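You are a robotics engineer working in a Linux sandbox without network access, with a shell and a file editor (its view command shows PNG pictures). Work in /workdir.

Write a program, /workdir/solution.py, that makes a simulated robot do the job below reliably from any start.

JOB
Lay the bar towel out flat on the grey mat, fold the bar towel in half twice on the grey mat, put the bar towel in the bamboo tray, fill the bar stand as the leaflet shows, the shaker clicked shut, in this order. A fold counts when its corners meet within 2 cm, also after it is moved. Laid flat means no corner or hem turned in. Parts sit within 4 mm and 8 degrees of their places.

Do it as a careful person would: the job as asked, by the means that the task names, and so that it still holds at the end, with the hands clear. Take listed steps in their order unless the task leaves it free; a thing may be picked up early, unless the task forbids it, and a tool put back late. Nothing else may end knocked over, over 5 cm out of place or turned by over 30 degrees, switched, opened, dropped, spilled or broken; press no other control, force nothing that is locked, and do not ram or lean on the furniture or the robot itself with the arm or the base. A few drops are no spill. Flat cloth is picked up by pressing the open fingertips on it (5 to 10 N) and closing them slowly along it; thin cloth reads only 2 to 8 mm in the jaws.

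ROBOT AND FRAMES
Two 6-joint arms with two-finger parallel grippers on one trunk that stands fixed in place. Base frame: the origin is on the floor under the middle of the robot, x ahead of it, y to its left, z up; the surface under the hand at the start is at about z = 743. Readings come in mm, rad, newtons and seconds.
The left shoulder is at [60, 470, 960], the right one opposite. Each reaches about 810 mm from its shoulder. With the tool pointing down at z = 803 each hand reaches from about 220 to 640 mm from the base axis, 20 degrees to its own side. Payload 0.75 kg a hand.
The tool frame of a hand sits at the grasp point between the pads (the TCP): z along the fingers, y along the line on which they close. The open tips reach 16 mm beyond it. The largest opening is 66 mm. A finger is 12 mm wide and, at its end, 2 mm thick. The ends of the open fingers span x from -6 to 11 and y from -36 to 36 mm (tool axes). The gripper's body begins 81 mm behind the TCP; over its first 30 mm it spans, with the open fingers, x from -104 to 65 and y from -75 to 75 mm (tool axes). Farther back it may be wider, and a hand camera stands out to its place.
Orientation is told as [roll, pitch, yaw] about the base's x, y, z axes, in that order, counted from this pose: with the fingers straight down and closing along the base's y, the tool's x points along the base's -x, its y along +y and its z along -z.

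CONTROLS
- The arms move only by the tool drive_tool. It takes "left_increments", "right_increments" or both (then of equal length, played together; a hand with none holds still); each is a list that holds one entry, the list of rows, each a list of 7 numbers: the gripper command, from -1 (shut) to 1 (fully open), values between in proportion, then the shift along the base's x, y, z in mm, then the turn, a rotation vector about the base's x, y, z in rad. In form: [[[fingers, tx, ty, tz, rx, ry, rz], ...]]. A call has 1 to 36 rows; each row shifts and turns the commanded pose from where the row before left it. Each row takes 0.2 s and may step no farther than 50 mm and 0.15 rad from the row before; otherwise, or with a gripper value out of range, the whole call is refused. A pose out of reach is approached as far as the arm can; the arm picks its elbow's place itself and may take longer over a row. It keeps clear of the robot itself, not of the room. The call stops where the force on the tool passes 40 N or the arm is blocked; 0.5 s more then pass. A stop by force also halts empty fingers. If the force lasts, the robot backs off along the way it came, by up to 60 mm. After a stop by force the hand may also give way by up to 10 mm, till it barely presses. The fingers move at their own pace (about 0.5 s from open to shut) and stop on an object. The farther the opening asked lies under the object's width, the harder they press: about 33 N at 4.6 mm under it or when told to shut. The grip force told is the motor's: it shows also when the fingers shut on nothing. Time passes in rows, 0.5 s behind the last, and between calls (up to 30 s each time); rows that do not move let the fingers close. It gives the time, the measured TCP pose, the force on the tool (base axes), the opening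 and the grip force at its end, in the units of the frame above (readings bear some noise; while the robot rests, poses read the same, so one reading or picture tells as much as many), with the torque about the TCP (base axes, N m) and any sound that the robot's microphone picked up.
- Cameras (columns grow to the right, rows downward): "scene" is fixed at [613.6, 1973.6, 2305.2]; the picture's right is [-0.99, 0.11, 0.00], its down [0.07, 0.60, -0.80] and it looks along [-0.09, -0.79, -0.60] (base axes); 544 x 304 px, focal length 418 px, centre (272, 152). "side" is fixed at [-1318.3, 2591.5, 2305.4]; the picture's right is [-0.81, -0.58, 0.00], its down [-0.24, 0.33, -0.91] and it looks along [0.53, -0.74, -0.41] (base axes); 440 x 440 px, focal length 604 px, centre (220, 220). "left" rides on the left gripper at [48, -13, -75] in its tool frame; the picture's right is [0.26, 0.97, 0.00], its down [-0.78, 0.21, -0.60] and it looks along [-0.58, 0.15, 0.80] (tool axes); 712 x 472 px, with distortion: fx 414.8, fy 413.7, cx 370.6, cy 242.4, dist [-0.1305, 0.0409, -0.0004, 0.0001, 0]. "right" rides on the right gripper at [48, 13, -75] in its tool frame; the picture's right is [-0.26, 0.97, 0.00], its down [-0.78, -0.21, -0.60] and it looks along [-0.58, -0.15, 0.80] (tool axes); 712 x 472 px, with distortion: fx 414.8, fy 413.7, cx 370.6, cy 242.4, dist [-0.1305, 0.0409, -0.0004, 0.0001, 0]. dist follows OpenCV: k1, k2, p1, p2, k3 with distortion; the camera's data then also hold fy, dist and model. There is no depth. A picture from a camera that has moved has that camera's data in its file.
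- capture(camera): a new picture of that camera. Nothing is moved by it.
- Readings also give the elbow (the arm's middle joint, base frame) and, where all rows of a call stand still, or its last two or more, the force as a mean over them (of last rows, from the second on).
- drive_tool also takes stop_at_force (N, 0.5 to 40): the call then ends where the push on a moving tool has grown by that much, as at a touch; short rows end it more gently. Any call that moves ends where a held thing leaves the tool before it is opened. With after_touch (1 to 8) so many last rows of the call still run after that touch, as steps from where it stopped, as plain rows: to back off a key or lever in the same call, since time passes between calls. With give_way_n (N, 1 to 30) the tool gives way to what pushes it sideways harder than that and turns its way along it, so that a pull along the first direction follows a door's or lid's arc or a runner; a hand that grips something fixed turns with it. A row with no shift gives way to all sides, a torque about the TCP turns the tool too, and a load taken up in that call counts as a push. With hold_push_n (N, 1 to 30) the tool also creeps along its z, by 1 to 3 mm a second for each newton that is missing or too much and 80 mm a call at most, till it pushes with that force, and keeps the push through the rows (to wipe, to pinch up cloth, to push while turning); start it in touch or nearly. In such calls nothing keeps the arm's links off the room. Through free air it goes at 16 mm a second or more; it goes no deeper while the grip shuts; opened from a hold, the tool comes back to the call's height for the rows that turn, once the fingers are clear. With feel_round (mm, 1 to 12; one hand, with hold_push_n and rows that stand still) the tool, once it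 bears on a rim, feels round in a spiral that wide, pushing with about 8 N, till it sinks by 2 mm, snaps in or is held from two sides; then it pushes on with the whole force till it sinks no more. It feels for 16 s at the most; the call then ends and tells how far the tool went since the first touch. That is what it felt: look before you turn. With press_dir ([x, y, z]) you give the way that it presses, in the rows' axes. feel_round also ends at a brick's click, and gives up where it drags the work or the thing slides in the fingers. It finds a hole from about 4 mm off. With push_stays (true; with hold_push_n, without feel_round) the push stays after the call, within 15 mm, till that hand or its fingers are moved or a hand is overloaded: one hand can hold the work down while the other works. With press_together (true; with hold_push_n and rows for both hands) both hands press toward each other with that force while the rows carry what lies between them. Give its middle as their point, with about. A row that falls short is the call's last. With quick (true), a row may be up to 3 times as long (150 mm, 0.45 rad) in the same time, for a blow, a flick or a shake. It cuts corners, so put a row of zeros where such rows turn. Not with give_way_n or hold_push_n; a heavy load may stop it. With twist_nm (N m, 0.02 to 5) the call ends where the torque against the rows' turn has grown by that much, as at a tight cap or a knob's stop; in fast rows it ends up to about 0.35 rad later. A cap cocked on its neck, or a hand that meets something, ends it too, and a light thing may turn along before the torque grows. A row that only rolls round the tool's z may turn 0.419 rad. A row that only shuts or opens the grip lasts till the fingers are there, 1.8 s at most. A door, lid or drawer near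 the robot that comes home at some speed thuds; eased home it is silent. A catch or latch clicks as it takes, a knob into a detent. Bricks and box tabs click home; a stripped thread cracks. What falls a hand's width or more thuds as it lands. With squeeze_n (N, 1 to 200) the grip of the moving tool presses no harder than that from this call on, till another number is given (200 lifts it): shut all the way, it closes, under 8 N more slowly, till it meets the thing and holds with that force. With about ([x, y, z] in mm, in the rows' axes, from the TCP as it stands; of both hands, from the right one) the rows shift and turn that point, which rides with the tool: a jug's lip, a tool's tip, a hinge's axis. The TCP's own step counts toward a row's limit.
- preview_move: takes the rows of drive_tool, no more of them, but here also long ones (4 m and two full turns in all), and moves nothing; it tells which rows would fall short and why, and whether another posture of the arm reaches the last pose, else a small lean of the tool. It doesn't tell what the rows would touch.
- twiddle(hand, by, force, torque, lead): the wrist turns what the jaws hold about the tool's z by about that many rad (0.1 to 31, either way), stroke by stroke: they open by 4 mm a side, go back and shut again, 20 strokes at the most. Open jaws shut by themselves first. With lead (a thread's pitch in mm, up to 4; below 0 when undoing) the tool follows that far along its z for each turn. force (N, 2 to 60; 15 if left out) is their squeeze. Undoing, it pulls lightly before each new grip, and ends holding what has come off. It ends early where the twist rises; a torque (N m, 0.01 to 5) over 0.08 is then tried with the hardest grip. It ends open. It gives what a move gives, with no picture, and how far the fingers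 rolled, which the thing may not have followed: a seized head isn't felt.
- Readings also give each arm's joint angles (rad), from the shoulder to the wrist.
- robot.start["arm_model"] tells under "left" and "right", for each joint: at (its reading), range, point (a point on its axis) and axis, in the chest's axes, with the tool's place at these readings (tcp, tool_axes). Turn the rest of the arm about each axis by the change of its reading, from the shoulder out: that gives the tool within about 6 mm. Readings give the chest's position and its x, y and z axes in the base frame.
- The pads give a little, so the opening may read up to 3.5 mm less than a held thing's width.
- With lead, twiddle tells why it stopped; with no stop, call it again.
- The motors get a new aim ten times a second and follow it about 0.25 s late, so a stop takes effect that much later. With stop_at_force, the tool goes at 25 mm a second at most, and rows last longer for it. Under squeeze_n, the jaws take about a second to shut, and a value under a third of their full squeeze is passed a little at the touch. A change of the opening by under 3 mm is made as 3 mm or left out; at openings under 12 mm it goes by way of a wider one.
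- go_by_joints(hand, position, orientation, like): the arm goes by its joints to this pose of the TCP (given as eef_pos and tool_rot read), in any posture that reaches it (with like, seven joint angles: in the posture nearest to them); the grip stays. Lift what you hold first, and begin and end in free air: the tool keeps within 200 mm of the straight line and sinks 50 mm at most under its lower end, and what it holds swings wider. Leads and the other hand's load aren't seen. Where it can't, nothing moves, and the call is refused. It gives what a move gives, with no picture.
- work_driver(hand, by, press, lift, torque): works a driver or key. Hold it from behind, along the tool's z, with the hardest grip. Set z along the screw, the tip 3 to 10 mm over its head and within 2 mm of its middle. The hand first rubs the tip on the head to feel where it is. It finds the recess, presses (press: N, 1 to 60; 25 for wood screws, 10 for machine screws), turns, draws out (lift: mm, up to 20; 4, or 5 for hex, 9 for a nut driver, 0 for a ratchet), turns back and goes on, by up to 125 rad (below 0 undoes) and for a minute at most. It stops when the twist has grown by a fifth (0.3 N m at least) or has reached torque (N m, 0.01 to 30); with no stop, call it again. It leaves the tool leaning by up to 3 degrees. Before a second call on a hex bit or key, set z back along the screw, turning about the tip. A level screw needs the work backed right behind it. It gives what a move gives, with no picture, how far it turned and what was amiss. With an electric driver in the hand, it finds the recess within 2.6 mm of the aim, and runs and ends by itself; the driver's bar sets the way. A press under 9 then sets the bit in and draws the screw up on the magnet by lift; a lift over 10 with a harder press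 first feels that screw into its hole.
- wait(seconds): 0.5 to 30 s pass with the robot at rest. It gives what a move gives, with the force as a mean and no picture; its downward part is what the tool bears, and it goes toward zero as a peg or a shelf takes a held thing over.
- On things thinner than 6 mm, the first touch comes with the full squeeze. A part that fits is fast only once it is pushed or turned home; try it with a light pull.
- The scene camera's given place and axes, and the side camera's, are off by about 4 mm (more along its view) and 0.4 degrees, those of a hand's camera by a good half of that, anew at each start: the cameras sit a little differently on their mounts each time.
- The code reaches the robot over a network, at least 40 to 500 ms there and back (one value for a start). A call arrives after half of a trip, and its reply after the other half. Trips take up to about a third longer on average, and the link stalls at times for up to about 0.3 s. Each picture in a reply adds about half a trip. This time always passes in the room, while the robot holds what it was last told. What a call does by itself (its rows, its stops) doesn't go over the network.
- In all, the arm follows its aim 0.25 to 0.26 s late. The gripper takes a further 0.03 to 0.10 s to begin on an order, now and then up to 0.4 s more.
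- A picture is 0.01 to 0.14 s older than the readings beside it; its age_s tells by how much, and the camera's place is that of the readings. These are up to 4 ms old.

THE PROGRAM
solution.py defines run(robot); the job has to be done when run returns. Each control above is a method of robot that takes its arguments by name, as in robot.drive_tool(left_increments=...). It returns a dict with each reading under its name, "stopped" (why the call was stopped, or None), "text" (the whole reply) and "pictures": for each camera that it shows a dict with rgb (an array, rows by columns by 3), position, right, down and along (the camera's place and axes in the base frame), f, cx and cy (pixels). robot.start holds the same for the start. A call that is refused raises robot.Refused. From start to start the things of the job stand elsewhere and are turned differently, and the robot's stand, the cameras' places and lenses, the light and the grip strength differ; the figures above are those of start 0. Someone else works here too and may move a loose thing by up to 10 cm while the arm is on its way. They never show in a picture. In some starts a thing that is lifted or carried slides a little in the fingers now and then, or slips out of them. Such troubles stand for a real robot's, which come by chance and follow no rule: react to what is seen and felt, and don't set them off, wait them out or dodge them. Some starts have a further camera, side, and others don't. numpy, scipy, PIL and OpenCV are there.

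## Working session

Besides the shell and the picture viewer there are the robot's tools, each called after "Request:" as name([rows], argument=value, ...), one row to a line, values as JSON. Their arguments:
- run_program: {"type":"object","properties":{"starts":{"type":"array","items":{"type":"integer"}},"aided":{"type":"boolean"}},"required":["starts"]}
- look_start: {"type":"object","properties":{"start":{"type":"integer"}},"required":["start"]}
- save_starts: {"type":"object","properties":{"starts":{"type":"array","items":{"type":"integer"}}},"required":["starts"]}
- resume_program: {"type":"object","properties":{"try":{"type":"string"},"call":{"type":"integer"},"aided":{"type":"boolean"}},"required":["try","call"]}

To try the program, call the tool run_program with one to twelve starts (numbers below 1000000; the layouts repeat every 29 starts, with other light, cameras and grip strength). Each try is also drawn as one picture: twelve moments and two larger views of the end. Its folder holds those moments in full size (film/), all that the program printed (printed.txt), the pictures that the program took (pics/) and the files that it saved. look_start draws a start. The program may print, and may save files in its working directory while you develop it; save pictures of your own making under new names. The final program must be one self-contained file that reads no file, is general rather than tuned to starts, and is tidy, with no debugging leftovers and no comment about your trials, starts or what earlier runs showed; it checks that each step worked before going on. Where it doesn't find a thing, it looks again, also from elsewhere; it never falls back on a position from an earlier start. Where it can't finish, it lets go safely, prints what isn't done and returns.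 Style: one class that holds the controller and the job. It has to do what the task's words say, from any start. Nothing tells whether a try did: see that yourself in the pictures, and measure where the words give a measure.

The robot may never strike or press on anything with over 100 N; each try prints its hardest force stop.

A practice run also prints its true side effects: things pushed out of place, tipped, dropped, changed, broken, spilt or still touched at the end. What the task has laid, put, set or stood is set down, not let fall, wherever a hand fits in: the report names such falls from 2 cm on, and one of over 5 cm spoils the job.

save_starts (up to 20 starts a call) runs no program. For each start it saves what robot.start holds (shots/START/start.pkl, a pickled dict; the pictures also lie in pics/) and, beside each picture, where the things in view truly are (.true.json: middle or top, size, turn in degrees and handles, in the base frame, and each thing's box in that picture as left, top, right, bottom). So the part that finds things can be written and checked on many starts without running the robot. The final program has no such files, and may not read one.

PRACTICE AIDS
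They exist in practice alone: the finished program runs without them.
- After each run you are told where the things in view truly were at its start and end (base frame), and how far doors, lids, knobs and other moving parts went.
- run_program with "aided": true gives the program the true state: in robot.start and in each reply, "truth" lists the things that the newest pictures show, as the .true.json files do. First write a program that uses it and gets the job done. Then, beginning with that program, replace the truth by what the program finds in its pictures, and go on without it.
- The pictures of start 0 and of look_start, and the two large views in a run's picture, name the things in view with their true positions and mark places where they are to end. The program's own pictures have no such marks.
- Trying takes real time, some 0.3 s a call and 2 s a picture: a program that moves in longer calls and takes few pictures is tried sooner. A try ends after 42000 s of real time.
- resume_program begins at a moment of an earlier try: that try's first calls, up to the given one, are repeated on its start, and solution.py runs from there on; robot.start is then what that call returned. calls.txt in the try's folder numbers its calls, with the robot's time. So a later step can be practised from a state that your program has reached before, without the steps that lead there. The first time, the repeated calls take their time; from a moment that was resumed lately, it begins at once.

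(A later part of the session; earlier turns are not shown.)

```bash
cd /workdir && sed -n 480,880p solution.py
```

```text
        if abs(wrap(roll - (0 if near is None else near[3]))) > np.pi / 2:
            roll, pitch, spin = wrap(roll + np.pi), -pitch, wrap(spin + np.pi)
        joints[3:] = roll, pitch, spin * np.sign(axes[3] @ axes[5])
        return joints

    def reach(self, hand, pose, near=None):
        """Joint readings at which the hand truly takes a pose, or None if it cannot with ease."""
        error = self.error[hand]
        joints = self.posture(hand, (pose[0] - error[12:], pose[1]), near)
        low, high = (self.arm[hand]["range"] + [0.1, -0.1]).T
        if joints is None or (joints < low).any() or (joints > high).any():
            return None
        exact = self.invert(hand, (pose[0] - error[12:], pose[1]), joints)
        return exact - error[:6] - error[6:12] * self.weight_torque(hand, exact)

    def in_reach(self, hand, pose, rises):
        """Whether a hand can take a pose at several heights, without a flip of its wrist between them."""
        postures = [self.reach(hand, raised(pose, rise)) for rise in rises]
        return all(joints is not None for joints in postures) and np.ptp(postures, axis=0).max() < 1

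    def aloft(self, hand, point, rotation=None, spare=8.0):
        """A pose at a point in the air, tipped outward no more than it takes to get there with some reach to spare."""
        point = np.asarray(point, float)
        outward = self.outward(hand, point)
        for tilt in np.arange(0.0, 1.3, 0.05):
            tipped = turn(tilt * compass(outward - np.pi / 2)) @ (attitude(outward) if rotation is None else rotation)
            if self.reach(hand, (point + spare * unit(point - self.shoulder(hand)), tipped)) is not None:
                break
        return point, tipped

    # ------------------------------------------------------------------ motion

    def gap(self, hand):
        return self.now[hand + "_finger_gap"]

    def force(self, hand):
        return np.array(self.now.get(hand + "_mean force", self.now[hand + "_contact_force"]))

    def drive(self, steps, openings=None, **options):
        """Send rows of (shift, turn) for one or both hands. Tells why they were stopped, if they were."""
        rows, before = {}, {hand: self.joints(hand) for hand in steps}
        for hand, step in steps.items():
            wanted = np.broadcast_to((openings or {}).get(hand, self.opening[hand]), len(step))
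            rows[hand] = np.c_[np.clip(wanted / FULL_OPENING * 2 - 1, -1, 1), step]
            self.opening[hand] = float(wanted[-1])
        for first in range(0, max(map(len, rows.values())), 36):
            batch = {hand + "_increments": [row[first:first + 36].tolist()] for hand, row in rows.items()}
            self.now = self.robot.drive_tool(**batch, **options)
            self.clicks += any(sound in str(self.now.get("heard")) for sound in ("snap", "click"))
            if self.now["stopped"]:
                break
        for hand, joints in before.items():
            moved = self.joints(hand) - joints
            self.slack[hand] = np.where(np.abs(moved) > 0.008, np.sign(moved), self.slack[hand])
        return self.now["stopped"]

    def aim_of(self, hand, joints, slack):
        """The commanded pose that holds the joints there, against their friction and the arm's weight."""
        torque = self.weight_torque(hand, joints)
        return self.chain(hand, joints + slack * (JOINT_PLAY + LOAD_PLAY * np.abs(torque)) - JOINT_GIVE * torque)[:2]

    def follow(self, tracks, openings=None, **options):
        """Lead the joints through equally long lists of angles, taking up their play on the way."""
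        steps, slack = {}, dict(self.slack)
        for hand, track in tracks.items():
            last = self.joints(hand)
            aims = [self.aim_of(hand, last, slack[hand])]
            for joints in track:
                slack[hand] = np.clip(slack[hand] + (joints - last) * 4 / JOINT_PLAY, -1, 1)
                aims.append(self.aim_of(hand, joints, slack[hand]))
                last = joints
            steps[hand] = increments(aims)
        sizes = [np.maximum(norm(step[:, :3]) / 49, norm(step[:, 3:]) / 0.147) for step in steps.values()]
        pieces = np.max(sizes, axis=0).astype(int) + 1
        stopped = self.drive({hand: np.repeat(step / pieces[:, None], pieces, axis=0) for hand, step in steps.items()},
                             {hand: np.repeat(row, pieces) for hand, row in (openings or {}).items()}, **options)
        self.slack = slack
        return stopped

    def glide(self, paths, step=35.0, **options):
        """Move hands in straight lines through equally long lists of poses, by about step each row."""
        last = {hand: self.pose(hand) for hand in paths}
        tracks = {hand: [self.joints(hand)] for hand in paths}
        for poses in zip(*paths.values()):
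            legs = {hand: (pose[0] - last[hand][0], turn_vector(pose[1] @ last[hand][1].T))
                    for hand, pose in zip(paths, poses)}
            count = 1 + int(max(max(norm(shift) / step, norm(spin) / max(0.13, step / 330))
                                for shift, spin in legs.values()))
            for hand, (shift, spin) in legs.items():
                for part in np.arange(1, count + 1) / count:
                    pose = last[hand][0] + part * shift, turn(part * spin) @ last[hand][1]
                    joints = self.reach(hand, pose, tracks[hand][-1])
                    if joints is None and part < 1:
                        nearer = pose[0] + 12 * unit(self.shoulder(hand) - pose[0])
                        joints = self.reach(hand, (nearer, pose[1]), tracks[hand][-1])
                    if joints is None:
                        raise Trouble(f"the {hand} hand cannot reach {np.round(pose[0])}")
                    tracks[hand].append(joints)
            last = dict(zip(paths, poses))
        return self.follow({hand: track[1:] for hand, track in tracks.items()}, **options)

    def swing(self, goals):
        """Move hands through free air by evenly turning their joints, and again if a straight wrist held them up."""
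        ends = {hand: self.reach(hand, pose) for hand, pose in goals.items()}
        for hand, end in ends.items():
            if end is None:
                raise Trouble(f"the {hand} hand cannot reach {np.round(goals[hand][0])}")
        for _ in range(3):
            rows = max(max(np.abs(end - self.joints(hand)).max() / 0.14, norm(goals[hand][0] - self.pose(hand)[0]) / 40)
                       for hand, end in ends.items())
            tracks = {hand: np.linspace(self.joints(hand), end, int(rows) + 2)[1:] for hand, end in ends.items()}
            if self.follow(tracks) or "out of reach" not in self.now["text"]:
                return

    def set_fingers(self, hands, opening, rows):
        """Bring the fingers evenly to an opening, over so many rows."""
        for _ in range(2):
            ramps = {hand: np.linspace(self.gap(hand), opening, rows + 1)[1:] for hand in hands}
            if not self.drive({hand: np.zeros((rows, 6)) for hand in hands}, ramps):
                return

    # ------------------------------------------------------------------ cameras and calibration

    def look(self, hand):
        """A picture from a hand's camera, with the camera's corrected place."""
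        view = dict(self.robot.capture(camera=hand)["pictures"][hand])
        view.update(hand=hand, joints=self.joints(hand), gap=self.gap(hand))
        view["torque"] = self.weight_torque(hand, view["joints"])
        return self.place_view(view)

    def place_view(self, view, error=None):
        position, rotation = view["tool"] = self.true_pose(view["hand"], view["joints"], error, view["torque"])
        eye, axes = self.mount[view["hand"]]
        view.update(eye=position + rotation @ eye, axes=rotation @ axes)
        return view

    def viewing_pose(self, hand, target, rotation, distance, row=-0.15):
        """The pose in which a camera has the target before it; row shifts the target down the picture."""
        eye, axes = self.mount[hand]
        return target - rotation @ (eye + axes @ unit([0.0, row, 1.0]) * distance), rotation

    @staticmethod
    def crests(strength, normals, where):
        """Sub-pixel places and normals of the pixels at which strength peaks across its normal."""
        rows, columns = np.nonzero(where)
        pixels, normal, middle = np.c_[columns, rows].astype(float), normals[where], strength[where]
        before, after = sample(strength, pixels - normal), sample(strength, pixels + normal)
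        peak = (middle > before) & (middle >= after)
        pixels += normal * (0.5 * (before - after) / (before + after - 2 * middle - 1e-6))[:, None]
        return pixels[peak], normal[peak]

    def mat_marks(self, view):
        """Pixels and normals of the mat's border (normal toward the wood) and of its white cross."""
        image = cv2.GaussianBlur(view["rgb"].astype(np.float32), (0, 0), 1.2)
        light = image.mean(2)
        orange = image[..., 0] - image[..., 2]
        warmth = orange / (3 * light + 15)
        grey = ((warmth < 0.075) & (light > 90) & (image[..., 1] > 0.93 * light)).astype(np.float32)

        slope = np.dstack([cv2.Sobel(orange, -1, 1, 0), cv2.Sobel(orange, -1, 0, 1)]) / 8
        border, out = self.crests(norm(slope), unit(slope), norm(slope) > 5)
        keep = ((sample(grey, border - 4 * out) > 0.9) & (sample(grey, border - 9 * out) > 0.9)
                & (sample(warmth, border + 4 * out) > 0.1) & (sample(light, border + 4 * out) > 65))
        border, out = border[keep], out[keep]

        xx, yy, xy = (cv2.Sobel(light, -1, *order) / 4 for order in ((2, 0), (0, 2), (1, 1)))
        ridge = np.hypot((xx - yy) / 2, xy) - (xx + yy) / 2
        cross, over = self.crests(ridge, compass(0.5 * np.arctan2(-2 * xy, yy - xx))[..., :2], (ridge > 1) & (grey > 0))
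        keep = np.ones(len(cross), bool)
        for step in (7, 11):
            beside = np.array([cross - step * over, cross + step * over])
            shade = sample(light, beside)
            keep &= (sample(light, cross) > shade.max(0) + 5) & (np.ptp(shade, axis=0) < 10)
            keep &= sample(grey, beside).min(0) > 0.9
        pixels, normals = np.r_[border, cross[keep]], np.r_[out, over[keep]]
        inside = np.flatnonzero(in_picture(view, pixels, 7))[::5]
        return pixels[inside], normals[inside], inside < len(border)

    def mat_lines(self, view):
        """For each mark: its ray, the mat axis across its line, the line's offset, and its place on the table."""
        if "marks" not in view:
            view["marks"] = self.mat_marks(view)
        pixels, normals, is_border = view["marks"]
        places = on_level(view, pixels, MAT_Z)
        along = unit(on_level(view, pixels + normals[:, ::-1] * [-1, 1], MAT_Z) - places)
        across = np.cross(UP, along) @ turn(self.mat_yaw * UP)
        axis = np.abs(across).argmax(1)
        facing = across[np.arange(len(axis)), axis]
        keep = (np.abs(facing) > 0.95) & (rays(view, pixels)[:, 2] < -0.2)
        offset = is_border * np.sign(facing) * MAT_HALF[axis]
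        return lens_rays(view, pixels)[keep], axis[keep], offset[keep], places[keep]

    def find_mat(self, views):
        """A rough middle of the mat: the place that most marks agree on."""
        _, axis, offset, places = map(np.concatenate, zip(*map(self.mat_lines, views)))
        middle = []
        for i, span in enumerate(((300, 560), (-200, 200))):
            votes = (places[:, i] - offset)[axis == i]
            choices = np.arange(*span, 5.0)
            support = np.exp(-((votes - choices[:, None]) / 25) ** 2).sum(1)
            if support.max() < 30:
                return None
            middle.append(choices[support.argmax()])
        return at_height(middle, MAT_Z)

    def fit_mount(self, hand, views):
        """Find how a camera sits on its hand from the outline of the open fingers."""
        bright = np.percentile([view["rgb"].max(2) for view in views], 70, axis=0).astype(np.float32)
        self.finger_shadow[hand] = grow(bright < 0.6 * np.percentile(bright, 80), 3)
        bright = cv2.GaussianBlur(bright, (0, 0), 1)
        half = views[0]["gap"] / 2
        edges = np.concatenate([(FINGER_EDGES + [0, half, 0]) * [1, side, 1] for side in (-1, 1)])
        cores = np.repeat([[3, -half, 8], [3, half, 8]], len(FINGER_EDGES), axis=0)
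        points = np.linspace(edges[:, 0], edges[:, 1], 12, axis=1)
        eye, axes = self.mount[hand]

        def camera(change):
            return dict(views[0], eye=eye + 3.0 * change[:3], axes=turn(0.004 * change[3:]) @ axes)

        change = np.zeros(6)
        for width, scale in ((40, 10.0), (20, 3.0), (5, 1.0)):
            pixels = project(camera(change), points)
            out = unit(pixels[:, -1] - pixels[:, 0])[:, ::-1] * [-1, 1]
            out *= np.sign(((pixels[:, 0] - project(camera(change), cores)) * out).sum(1))[:, None]
            steps = np.arange(-width, width, 0.25)
            profile = sample(bright, pixels[:, :, None] + steps[:, None] * out[:, None, None])
            found = pixels + steps[(profile[..., 6:] - profile[..., :-6]).argmax(2) + 3][..., None] * out[:, None]
            change = least_squares(lambda c: np.r_[soften(
                ((project(camera(c), points) - found) * out[:, None]).sum(2).ravel(), scale), c], change).x
        self.mount[hand] = camera(change)["eye"], camera(change)["axes"]

    def fit_arms(self, views):
        """Find the arms' errors and the mat's place from pictures of the mat. Tells the share of marks that fit."""
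        size = len(ARM_ERROR)

        def adopt(values):
            self.error = {hand: values[i * size:(i + 1) * size] * ARM_ERROR for i, hand in enumerate(HANDS)}
            self.mat, self.mat_yaw = at_height(values[-3:-1] * 100, MAT_Z), values[-1] * 0.05
            for view in views:
                self.place_view(view)

        def misses(values):
            adopt(values)
            frame, result = turn(self.mat_yaw * UP), []
            for view, (ray, axis, offset) in zip(views, marks):
                eye, ray = (view["eye"] - self.mat) @ frame, ray @ view["axes"].T @ frame
                aside = offset - eye[axis]
                result.append(view["f"] * (ray[np.arange(len(axis)), axis] * eye[2] + ray[:, 2] * aside)
                              / np.hypot(aside, eye[2]))
            return np.concatenate(result)

        values = np.r_[self.error["left"] / ARM_ERROR, self.error["right"] / ARM_ERROR, self.mat[:2] / 100,
                       self.mat_yaw / 0.05]
        for gate, scale in ((70, 15.0), (20, 3.0), (6, 1.5)):
            marks = []
            for view in views:
                ray, axis, offset, places = self.mat_lines(view)
                local = ((places - self.mat) @ turn(self.mat_yaw * UP))[:, :2]
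                near = np.abs(local[np.arange(len(axis)), axis] - offset) < gate
                near &= (np.abs(local) < MAT_HALF + gate).all(1)
                marks.append((ray[near], axis[near], offset[near]))
            values = least_squares(lambda v: np.r_[0.15 * soften(misses(v), scale), v[:-3], v[-1]], values,
                                   max_nfev=12).x
        fits = np.abs(misses(values)) < 2
        return fits.sum() / max(len(fits), 50 * len(views))

    def resting_pose(self, hand):
        return np.array([330.0, SIDE[hand] * 330.0, 1010.0]), attitude(-SIDE[hand] * 0.7, 0.1)

    def calibrate(self):
        """Look at the mat from many sides to learn where the hands truly are."""
        for y, lean in ((170, -0.1), (260, 0.2), (130, -0.3)):
            self.swing({hand: (np.array([340.0, SIDE[hand] * y, 1010.0]), attitude(-SIDE[hand] * 0.9, lean))
                        for hand in HANDS})
            self.mat = self.find_mat([self.look(hand) for hand in HANDS])
            if self.mat is not None:
                break
        else:
            raise Trouble("the grey mat is not to be seen")
        # Hand places from the mat's middle (ahead, outward, up), the view's heading beside it, and the lean.
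        stations = ((-140, 250, 200, 0.0, 0.0), (-130, 430, 220, 0.0, 0.1), (0, 400, 200, 0.1, 0.0),
                    (110, 400, 220, 0.0, 0.0), (100, 270, 200, -0.2, 0.0), (0, 270, 290, 0.2, -0.2),
                    (20, 130, 200, -0.6, 0.0), (-40, 150, 190, 0.0, 0.5), (-120, 100, 260, 0.4, -0.1),
                    (-150, 20, 170, 0.3, 0.1), (-60, 50, 90, 0.0, 0.3), (-110, 150, 260, -0.2, 0.4))
        views = []
        for rise in (0, 30):
            for hand in HANDS:
                self.swing({OTHER[hand]: self.resting_pose(OTHER[hand])})
                for x, y, z, aside, lean in stations:
                    position = self.mat + [x, SIDE[hand] * y, z + rise]
                    heading = bearing(self.mat - position) + SIDE[hand] * aside
                    poses = [(position, attitude(heading, lean + more)) for more in (0, 0.2, 0.4)]
                    poses = [pose for pose in poses if self.reach(hand, pose) is not None]
                    if poses:
                        self.swing({hand: poses[0]})
                        views.append(self.look(hand))
                self.fit_mount(hand, [view for view in views if view["hand"] == hand])
            if self.fit_arms(views) > 0.7:
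                return
        raise Trouble("the arms could not be calibrated on the mat")

    # ------------------------------------------------------------------ seeing the towel

    def look_at(self, hand, target, heading, distance=450.0):
        """A picture of a place, as steeply from above as the arm allows, between its open fingers."""
        for lean in np.arange(-0.1, 0.95, 0.1):
            pose = self.viewing_pose(hand, target, attitude(heading, lean), distance)
            if self.reach(hand, pose) is not None:
                break
        self.opening[hand] = FULL_OPENING
        self.swing({hand: pose})
        return self.look(hand)

    def see_towel(self, view):
        """Add to a view what it shows of the towel on the table: its patch of the chart and its outline's corners."""
        seen = view["seen"] = chart(view, ~self.finger_shadow[view["hand"]], CLOTH_Z) > 0.99
        view["tint"] = np.minimum(chart(view, magenta(view["rgb"]), CLOTH_Z), 0.5)
        least = np.interp(chart(view, view["rgb"][..., 1], CLOTH_Z), [140, 210], [0.33, 0.2])
        purple = grow(grow((view["tint"] > least) & seen, -1), 1)
        towel = view["towel"] = ndimage.binary_fill_holes(largest_patch(grow(grow(purple, 9), -9)))
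        view.update(middle=None, corners=[])
        if towel.sum() > 1500:
            view["middle"] = chart_points(np.argwhere(towel), CLOTH_Z).mean(0)
            view["outline"] = outline(towel, CLOTH_Z)
            view["free"] = on_chart(grow(seen, -4), view["outline"]) > 0.5
            view["corners"] = list(self.outline_corners(view))
        return view

    @staticmethod
    def outline_corners(view):
        """The towel's own corners, lying flat, score high: square, straight, with a stripe along one side."""
        points = view["outline"]
        ahead, behind = np.roll(points, -22, 0) - points, np.roll(points, 22, 0) - points
        angles = (bearing(behind.T) - bearing(ahead.T)) % (2 * np.pi)
        sharpest = (angles < 2.4) & (angles == ndimage.minimum_filter1d(angles, 31, mode="wrap"))
        for i in np.flatnonzero(sharpest & ndimage.minimum_filter1d(view["free"], 41, mode="wrap")):
            lines = [fit_line(points[(i + way * np.arange(5, 35)) % len(points)]) for way in (1, -1)]
            middles, sides, scatter = map(np.array, zip(*lines))
            point = meet(middles, sides)[0]
            point = point if norm(point - points[i]) < 6 else points[i]
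            steps = np.arange(4.0, 38.0)[:, None]
            patch = on_chart(view["tint"], point + steps[:, None] * sides[0] + steps * sides[1])
            likeness, long, margin = max(
                (correlation(turned, -np.exp(-((steps.T - margin - off) / 4.5) ** 2) + 0 * steps), long, margin)
                for long, turned in enumerate((patch, patch.T)) for margin in STRIPE_MARGINS for off in (-1, 0, 1))
            yield {"point": point, "inward": turn(angles[i] / 2 * UP) @ unit(ahead[i]), "long": sides[long],
                   "short": sides[1 - long], "margin": margin,
                   "score": likeness - abs(sides[0] @ sides[1]) / 2 - scatter.max() / 6}

    @staticmethod
    def open_length(view, corner):
        """How far from a corner, along its hems, the stripes show that the towel lies flat and uncovered."""
        for length in range(40, 100, 5):
            depth = np.arange(5.0, length - 5)
            points = corner["point"] + np.outer(depth, corner["short"]) + np.outer(length - depth, corner["long"])
            off = (depth - corner["margin"] + 25 + np.arange(-3, 4)[:, None] * length / 80) % STRIPE_PITCH - 25
            if max(correlation(on_chart(view["tint"], points), -np.exp(-(row / 4.5) ** 2)) for row in off) < 0.6:
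                break
        return length

    @staticmethod
    def stripe_direction(view, around, radius):
        """The way that the towel's stripes mostly run near a point."""
        cells = np.argwhere(grow(view["towel"], -5))
        cells = tuple(cells[norm(chart_points(cells, around[2]) - around) < radius].T)
        slope = [ndimage.gaussian_filter(view["tint"], 2, order)[cells] for order in ((1, 0), (0, 1))]
        return compass(np.angle(((slope[0] + 1j * slope[1]) ** 2).sum()) / 2 + np.pi / 2)

    def find_towel(self):
        """A view that has the towel in its middle, wherever on the table it lies."""
        for x, y, heading in ((-30, -120, 1.3), (160, -360, 0.1), (0, 100, 1.3), (-40, -400, -0.3), (220, -100, 0.7),
                              (200, -560, -0.3)):
            view = self.see_towel(self.look_at("right", self.mat + [x, y, 0], heading))
            if view["middle"] is not None:
                beside = view["middle"][1] < self.mat[1] - 270
                heading = self.outward("right", view["middle"]) if beside else 1.3
                view = self.see_towel(self.look_at("right", view["middle"], heading))
            if view["middle"] is not None:
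                return view
        raise Trouble("the towel is not to be seen")

    def measure_towel(self, views):
        """How the towel lies, seen from opposite sides: its rectangle, and how far each corner falls short."""
        one, other = views
        covered = (one["towel"] | ~one["seen"]) & (other["towel"] | ~other["seen"]) & (one["towel"] | other["towel"])
        if covered.sum() < 3000:
            return None
        points = chart_points(np.argwhere(covered), CLOTH_Z)
        middle, axes, size = rectangle(points)
        blunt = size.sum() / 2 - ((points - middle) @ axes @ [[1, 1, -1, -1], [1, -1, 1, -1], [0, 0, 0, 0]]).max(0)
        return {"points": points, "middle": middle, "axes": axes, "size": size, "blunt": blunt, "views": views,
                "corner": middle + axes[:, :2] @ size / 2}

    @staticmethod
    def stripe_end(view, towel):
        """How far inside the far corner of a folded towel's left end the outer stripe of its top layer breaks off."""
        corner = towel["points"][(towel["points"] @ towel["axes"] @ [0.6, 1, 0]).argmax()]
        points = corner + np.dstack(np.mgrid[-48:22, -92:23]) @ towel["axes"].T[:2]
        tint, inside = on_chart(view["tint"], points), grow(on_chart(view["towel"], points) > 0.5, -2)
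        white = ndimage.gaussian_filter1d(np.clip(1 - tint / max(np.percentile(tint, 80), 0.1), 0, 1) * inside, 2, 0)
        track = [white[:, 3].argmax()] * 6
```

```bash
cd /workdir && sed -n 880,1250p solution.py
```

```text
        track = [white[:, 3].argmax()] * 6
        for column in white.T[6:]:
            low = max(track[-5] - 2, 0)
            if column[low:low + 5].max() < 0.7 * white[track[-5], len(track) - 5]:
                break
            track.append(low + column[low:low + 5].argmax())
        return 50 - track[-5], 92 - len(track)

    def check_fold(self, towel, size, within, margin):
        """Pass on a folded towel whose outline and top layer leave no room for corners that lie apart."""
        if towel is None or (np.abs(towel["size"] - size) > within).any() or towel["blunt"].max() > 20:
            raise Trouble("the corners of the folded towel do not meet")
        offset = np.mean([self.stripe_end(view, towel) for view in towel["views"]], axis=0) - [margin, 0]
        if norm(offset) > 15:
            raise Trouble("the top layer of the folded towel lies askew")
        return towel

    def check_folds(self, towel):
        return self.check_fold(towel, TOWEL_HALF - [2, 3], 12, self.margins[-1])

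    def inspect_corner(self, hand, place):
        """Look closely at the corner of the towel's outline that lies near a place."""
        corners = self.see_towel(self.look_at(hand, place - [0, SIDE[hand] * 10, 0], -SIDE[hand] * 1.2, 260))["corners"]
        return max((corner for corner in corners if norm(corner["point"] - place) < 70),
                   key=lambda corner: 30 * corner["score"] - norm(corner["point"] - place),
                   default={"point": place, "score": -1.0, "margin": 0.0})

    def inspect_hems(self, towel):
        """The corners of the laid towel's near (-1) and far (1) hem, by hand."""
        points = towel["points"]
        return {way: {hand: self.inspect_corner(hand, points[(points @ towel["axes"] @ [way, SIDE[hand], 0]).argmax()])
                      for hand in HANDS} for way in (-1, 1)}

    @staticmethod
    def stripe_margins(hems):
        """How far the outer stripes lie from the near (-1) and the far (1) hem."""
        vote = sum(way * max(corner["score"], 0) * (corner["margin"] - np.mean(STRIPE_MARGINS))
                   for way, hem in hems.items() for corner in hem.values())
        return dict(zip((-1, 1) if vote > 0 else (1, -1), STRIPE_MARGINS))

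    def lies_flat(self, towel, hems, within):
        """Whether the hems and all four corners lie where those of the whole towel belong, square on the mat.

        The near right corner will end on top of the folded towel, where nothing holds a crease down.
        """
        points = np.array([corner["point"] for hem in hems.values() for corner in hem.values()])
        offsets = np.abs((points - points.mean(0)) @ towel["axes"])[:, :2] - TOWEL_HALF
        flaws = np.r_[offsets.ravel(), (towel["size"] - 2 * TOWEL_HALF) * [1.5, 1], 0.6 * towel["blunt"]]
        on_mat = (np.abs(points - self.mat)[:, :2] < MAT_HALF + 10).all()
        return on_mat and np.abs(flaws).max() < within and hems[-1]["right"]["score"] > FLAT_CORNER - 0.18

    def find_edge(self, hand, corner, along, inward, inset):
        """Look closely for the point on a straight side of the towel at some distance from a corner."""
        view = self.see_towel(self.look_at(hand, corner + inset / 2 * along, -SIDE[hand] * 1.25, 280))
        if view["middle"] is not None:
            points = on_level(view, project(view, view["outline"][view["free"]]), CLOTH_Z + 1) - corner
            run, depth = (points[norm(points) < 150] @ np.c_[along, inward]).T
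            end = run[depth < 70].min(initial=np.inf)
            side = depth[(np.abs(run - end - max(inset, 24)) < 12) & (depth < 70)]
            if len(side) > 5:
                return corner + (end + inset) * along + np.median(side) * inward
        raise Trouble("the towel's edge is not where it should be")

    def survey_mat(self):
        """Look at the mat from both sides. Tells how the towel lies."""
        goals = {}
        for hand in HANDS:
            for back in range(0, 160, 8):
                position = self.mat + [-75, SIDE[hand] * (320 + back), 370 - back / 3]
                goals[hand] = position, attitude(-SIDE[hand] * np.pi / 2)
                if self.reach(hand, goals[hand]) is not None:
                    break
        self.opening = dict.fromkeys(HANDS, FULL_OPENING)
        self.swing(goals)
        return self.measure_towel([self.see_towel(self.look(hand)) for hand in HANDS])

    def survey_strip(self, begin, length):
        """Look at the strip's left part, which begins near a point. Tells the pose of its far left corner."""
        middle = at_height(begin + [0, length / 2, 0], CLOTH_Z)
        view = self.see_towel(self.look_at("left", middle, -1.45, 220 + 0.6 * length))
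        view["towel"][:, :int(begin[1] - CHART_ORIGIN[1])] = False
        self.swing({"left": self.resting_pose("left")})
        strip = self.measure_towel([view, view])
        self.check_fold(strip, [TOWEL_HALF[0] - 2, length], [12, 45], self.margins[1])
        return strip["corner"], strip["axes"]

    def see_tray(self, view):
        """The best match in a view for the tray's rim, a thin bright line on wood: its strength, middle and yaw."""
        light = cv2.GaussianBlur(np.log(chart(view, view["rgb"][..., 1], TRAY_RIM_Z) + 15), (0, 0), 1.2)
        wood = (view["rgb"][..., 0] > 1.2 * view["rgb"][..., 2]) & ~self.finger_shadow[view["hand"]]
        layers = np.dstack([light, chart(view, wood, TRAY_RIM_Z)])[::2, ::2]
        half = np.round((TRAY_HALF + 3) / 2).astype(int)
        matches = []
        for degrees in np.arange(-90, 90, 1.5):
            warp = cv2.getRotationMatrix2D((175, 125), -degrees, 1) + [[0, 0, 25], [0, 0, 75]]
            light, wood = np.moveaxis(cv2.warpAffine(layers, warp, (400, 400)), 2, 0)
            sides = []
            for axis in (0, 1):
                ridge = light - np.maximum(np.roll(light, 3, axis), np.roll(light, -3, axis))
                line = ndimage.uniform_filter1d(np.clip(ridge / 0.1, 0, 1) * wood, 2 * half[1 - axis] - 12, 1 - axis)
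                sides += [np.roll(line, way * half[axis], axis) for way in (1, -1)]
            match = np.sort(sides, axis=0)[:3].mean(0)
            row, column = np.unravel_index(match.argmax(), match.shape)
            cell = 2 * cv2.invertAffineTransform(warp) @ [column, row, 1]
            matches.append((match.max(), chart_points(cell[None, ::-1], TRAY_Z)[0], np.radians(degrees)))
        return max(matches, key=lambda match: match[0])

    def find_tray(self):
        """Note the pose of the tray's floor, with y along its long sides."""
        for x, y, heading in ((-60, -400, -0.5), (-60, -400, 0.6), (60, -420, 0.0), (-40, -520, -0.3), (0, -280, 0.6)):
            view = self.look_at("right", self.mat + [x, y, 0], heading, 480)
            strength, middle, yaw = self.see_tray(view)
            if strength > 0.3:
                self.tray = middle, turn(yaw * UP)
                return
        raise Trouble("the bamboo tray is not to be seen")

    def survey_tray(self):
        """Look into the tray from both sides. Tells how the towel lies."""
        return self.measure_towel([self.see_towel(self.look_at("right", self.tray[0], heading, 330))
                                   for heading in (-1.5, 1.5)])

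    # ------------------------------------------------------------------ handling cloth

    def ground(self, point):
        """Height of cloth that lies at a place."""
        if (np.abs((point - self.tray[0]) @ self.tray[1])[:2] < TRAY_HALF).all():
            return TRAY_Z + 4
        return CLOTH_Z if (np.abs(point - self.mat)[:2] < MAT_HALF + 10).all() else TABLE_Z + 1

    def first_clear(self, hand, choices, rises, opening=FULL_OPENING):
        """The first of several lists of poses that is in reach, also some way up and down, and has room."""
        shape = np.r_[hand_shape(opening), TIP + np.outer(np.linspace(-0.5, 0.5, 15), [0, opening, 0])]
        best, most = None, -np.inf
        for poses in choices:
            if all(self.in_reach(hand, pose, rises) for pose in poses):
                room = min(self.room(placed(pose, shape)) for pose in poses)
                if room > 12:
                    return poses
                if room > most + 1:
                    best, most = poses, room
        if most < 0:
            raise Trouble(f"the {hand} hand cannot get at the towel")
        return best

    def touch_pose(self, hand, point, heading, opening=PLEAT):
        """Both fingertips level at a point, closing across heading or nearly so."""
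        choices = sorted((2 * abs(skew) + 0.7 * abs(lean) + 1.5 * back, heading + skew + np.pi * back, lean)
                         for skew in np.linspace(-0.6, 0.6, 7) for lean in np.linspace(-0.5, 0.7, 25)
                         for back in (0, 1))
        return self.first_clear(hand, ([(point - attitude(way, lean) @ lowest_tip(lean), attitude(way, lean))]
                                       for _, way, lean in choices), (-10, 70), opening)[0]

    def facing(self, hand, tip, roll=0.0):
        """A pose that faces the other hand with the fingertips at a point, tipped as far as need be."""
        axis = unit([-SIDE[hand], -np.clip((tip[2] - CLOTH_Z - 20) / 40, 0, 2), 0])
        rotations = [turn(tilt * axis) @ turn([0, -roll, 0]) @ attitude(-SIDE[hand] * np.pi / 2, 0.1)
                     for tilt in sorted(np.arange(-0.4, 1.5, 0.05), key=abs)]
        return self.first_clear(hand, [[(tip - rotation @ TIP, rotation)] for rotation in rotations], (-5, 12))[0]

    def pair(self, middle, half, roll=0.0):
        """Poses of both hands that face each other, to the left and right of a middle."""
        return {hand: self.facing(hand, middle + [0, SIDE[hand] * half, 0], roll) for hand in HANDS}

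    def span(self):
        return norm(self.tip("left") - self.tip("right"))

    def has_cloth(self, hand):
        return self.opening[hand] == 0 and self.gap(hand) >= CLOTH_GAP

    def check_hold(self, hands):
        """Make sure that hands still have the towel; after a stop they first shut again."""
        if self.now["stopped"]:
            self.set_fingers(hands, 0, 1)
        for hand in hands:
            if not self.has_cloth(hand):
                raise Trouble(f"the towel is not in the {hand} hand")

    def come_down(self, goals, opening):
        """Bring the fingertips from above to just over the cloth."""
        self.opening.update({hand: opening for hand in goals})
        self.swing({hand: raised(pose, 70) for hand, pose in goals.items()})
        for rise in (14, 4):
            self.glide({hand: [raised(pose, rise)] for hand, pose in goals.items()}, 30)

    def rise(self, hands, height):
        """Raise hands, and more if their command lay so deep under what they pressed on that they stayed there."""
        before = {hand: self.tip(hand)[2] for hand in hands}
        for rows in (height // 15, 1, 1, 2, 2):
            self.drive(dict.fromkeys(hands, np.tile([0, 0, 15, 0, 0, 0], (rows, 1))))
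            hands = [hand for hand in hands if self.tip(hand)[2] < before[hand] + 8]
            if not hands:
                return

    def close_on_cloth(self, hand, rows, openings):
        """Press the fingertips down and close them slowly along the cloth.

        Cloth that shifts between the pads may end the call early; the fingers then go on from where they are.
        """
        for _ in range(5):
            if not self.drive({hand: rows}, {hand: openings}, **pressing(PINCH_FORCE)):
                break
            rest = openings < self.gap(hand) - 2
            rows, openings = np.r_[np.zeros((3, 6)), rows[rest]], np.r_[[self.gap(hand)] * 3, openings[rest]]
            openings[-1] = 0

    def pinch(self, goals, opening=PLEAT):
        """Gather a pleat of the uppermost layer with one hand after the other, and lift it a little."""
        self.come_down(goals, opening)
        ramp = np.r_[[opening] * 4, np.arange(opening - 4, 31, -4), 26, 20, 12, 0, 0]
        for hand in goals:
            self.close_on_cloth(hand, np.zeros((len(ramp), 6)), ramp)
        self.rise(list(goals), 30)

    def take_edge(self, hand, edge, along, inward, bite, thickness, nudge=0.0):
        """Grip cloth at a point of its edge: one finger holds it down, while the other closes in and scrapes it up.

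        A nudge inward first makes the back of a fold rear up. Tells whether the hand has all layers.
        """
        opening = bite + 10 + 0.65 * thickness
        openings = slow_closing(opening)

        def poses(skew, lean):
            side, way = np.array([along, inward]) @ turn(skew * np.cross(along, inward)).T
            rotation = attitude(bearing(side), lean)
            return [edge_pose(edge + bite * way, way, rotation, thickness, width) for width in openings]

        choices = sorted((abs(lean) + 4 * abs(skew), skew, lean)
                         for skew in np.linspace(-0.3, 0.3, 5) for lean in np.linspace(-0.5, 0.9, 29))
        path = self.first_clear(hand, (poses(*choice) for _, *choice in choices), (-10, 70), opening - 10)
        self.come_down({hand: path[0]}, opening)
        rows = increments(path)
        if nudge:
            rows = np.r_[rows[:5], np.tile(np.r_[nudge / 3 * inward, 0, 0, 0], (3, 1)), rows[4:]]
            openings = np.r_[[opening] * 4, openings]
        self.close_on_cloth(hand, rows, openings[1:])
        self.rise([hand], 30)
        if self.gap(hand) > 0.22 * thickness:
            return True
        self.let_go([hand])
        return False

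    def carry(self, stations, step=30.0):
        """Lead the hands that hold the towel through a list of poses by hand."""
        stopped = self.glide({hand: [poses[hand] for poses in stations] for hand in stations[0]}, step)
        self.check_hold(stations[0])
        if stopped:
            raise Trouble("the hands were stopped while they carried the towel")

    def tauten(self, middle, half):
        """Lift the towel to a place and part the hands, but not against taut cloth. Tells half of their distance."""
        self.carry([self.pair(middle, min(self.span() / 2, half) - 12)])
        stopped = self.glide({hand: [pose] for hand, pose in self.pair(middle, half).items()}, stop_at_force=18)
        self.check_hold(HANDS)
        return min(half, self.span() / 2 + (0 if stopped else 4))

    def let_go(self, hands):
        """Open the fingers, but wide only once they have left the cloth."""
        if self.has_cloth("right"):
            self.last_grip = at_height(self.tip("right"), CLOTH_Z)
        self.set_fingers(hands, 20, 2)
        rows = np.tile([0, 0, 14, 0, 0, 0], (5, 1))
        self.drive(dict.fromkeys(hands, rows), dict.fromkeys(hands, [20, 20, 24, 45, FULL_OPENING]))

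    def leave_towel(self):
        """Lower the towel onto the table if a hand still has it, let go, and bring both hands to rest."""
        keeper = max(filter(self.has_cloth, HANDS[::-1]), key=lambda hand: min(self.gap(hand), 1.2), default=None)
        for hand in sorted(HANDS, key=lambda hand: hand == keeper):
            if hand == keeper:
                with suppress(Trouble):
                    if self.tip(hand)[2] > CLOTH_Z + 130:
                        self.trail(hand)
                    position, rotation = self.pose(hand)
                    low = at_height(position, min(position[2], TRAY_RIM_Z + 30))
                    self.glide({hand: [self.aloft(hand, low, rotation)]})
            if self.opening[hand] < FULL_OPENING or self.tip(hand)[2] < CLOTH_Z + 50:
                self.let_go([hand])
            self.swing({hand: self.resting_pose(hand)})

    # ------------------------------------------------------------------ spreading the towel

    def take_corner(self, hand, corner, inset):
        """Take a flat corner by the edge of its long hem, which leaves no pleat. Tells whether the hand has it."""
        self.inset[hand] = inset
        with suppress(Trouble):
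            for _ in range(3):
                corner = self.inspect_corner(hand, corner["point"])
                if corner["score"] < FLAT_CORNER - 0.25:
                    break
                edge = corner["point"] + inset * corner["long"]
                if self.take_edge(hand, edge, corner["long"], corner["short"], **HEM_GRIP):
                    return True
        return False

    def take_side(self, hand, towel, corner, axis, inset, grip):
        """Take the lying towel by a side along one of its axes, at some distance from a corner (two signs)."""
        sides = -towel["axes"].T[:2] * np.array(corner)[:, None]
        along, inward = sides[axis], sides[1 - axis]
        for _ in range(3):
            edge = self.find_edge(hand, towel["middle"] - towel["size"] / 2 @ sides, along, inward, inset)
            if self.take_edge(hand, edge, along, inward, **grip):
                return
        raise Trouble(f"the {hand} hand does not get hold of the towel")

    def take_any_corner(self, hand, view):
        """Pick the towel up by what looks most like a corner; if it was held before, by the end far from that hold.

        Where several corners may lie on each other, both fingers come down on the uppermost one.
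        Tells whether the towel is in reach.
        """
        fresh = self.folded or self.last_grip is None
        origin, scale = (view["middle"], 400) if fresh else (self.last_grip, 30)
        if self.folded:
            origin, scale = view["middle"] - [70, 90, 0], 100

        def merit(corner):
            return corner["score"] + norm(corner["point"] - origin) / scale + self.dice.uniform(0, 0.1)

        middle = {"point": view["middle"], "inward": -compass(self.outward(hand, view["middle"])), "score": 1}
        for corner in sorted(view["corners"], key=merit, reverse=True) + [middle]:
            run, aside, _ = ((view["outline"] - corner["point"]) @ turn(bearing(corner["point"] - origin) * UP)).T
            if self.folded or not fresh and np.ptp(aside[run > -15]) > 55:
                depth, opening = 46, 48
            else:
                depth, opening = 42 if fresh and corner["score"] < FLAT_CORNER else 30, FULL_OPENING
            point = corner["point"] + depth * corner["inward"]
            try:
                pose = self.touch_pose(hand, at_height(point, self.ground(point)), bearing(corner["inward"]), opening)
            except Trouble:
                continue
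            self.pinch({hand: pose}, opening)
            self.check_hold([hand])
            self.folded = False
            return True
        return False

    def pick_up_towel(self):
        """Take the towel in the right hand. If it lies too far to the left for that, the left hand fetches it."""
        view = self.find_towel()
        self.swing({"left": self.resting_pose("left")})
        if not self.take_any_corner("right", view):
            self.swing({"right": self.resting_pose("right")})
            if self.take_any_corner("left", view):
                self.trail("left")
            raise Trouble("the towel is out of the right hand's reach")

    def trail(self, hand, twist=0.0, farther=0.0):
        """Let the towel hang from one hand, clear of the bar parts, and draw it over the mat till it lies stretched."""
        x = self.towel_place()[0] - 35
        limit = min([125] + [foot[1] - np.sqrt(max((100 + 0.6 * PROFILES[name][-1, 0]) ** 2 - (foot[0] - x) ** 2, 0))
                             for name, foot in self.parts.items()])
        first, last = (-125, limit - 15) if hand == "left" else (limit, limit - 460)
        position = self.pose(hand)[0]
        rotation = attitude(SIDE[hand] * (twist - np.pi / 2))
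        self.swing({hand: self.aloft(hand, [min(position[0], 540), position[1], 1130], rotation, 25)})
        for point, step in (([x, first, 1200], 35), ([x, first + 0.72 * (last - first), 880], 30),
                            ([x, last - farther, 845 + farther], 25)):
            places = np.linspace(self.pose(hand)[0], point, 4)[1:]
            self.glide({hand: [self.aloft(hand, place, rotation, 25) for place in places]}, step)

    def hold_diagonal(self):
        """Trail the towel by a corner, and take the corner at its far end with the left hand.

        Tells whether the flap with that corner's long hem will hang on the far side (1) or on the near one (-1).
        """
        self.pick_up_towel()
        longest = 0
        for twist, farther, least in ((0.1, 0, 80), (1.3, 30, 80), (0.7, 30, 75), (-0.5, 30, 70), (2.0, 30, 55)):
            self.trail("right", twist, farther)
            self.check_hold(["right"])
            held = self.tip("right")
```

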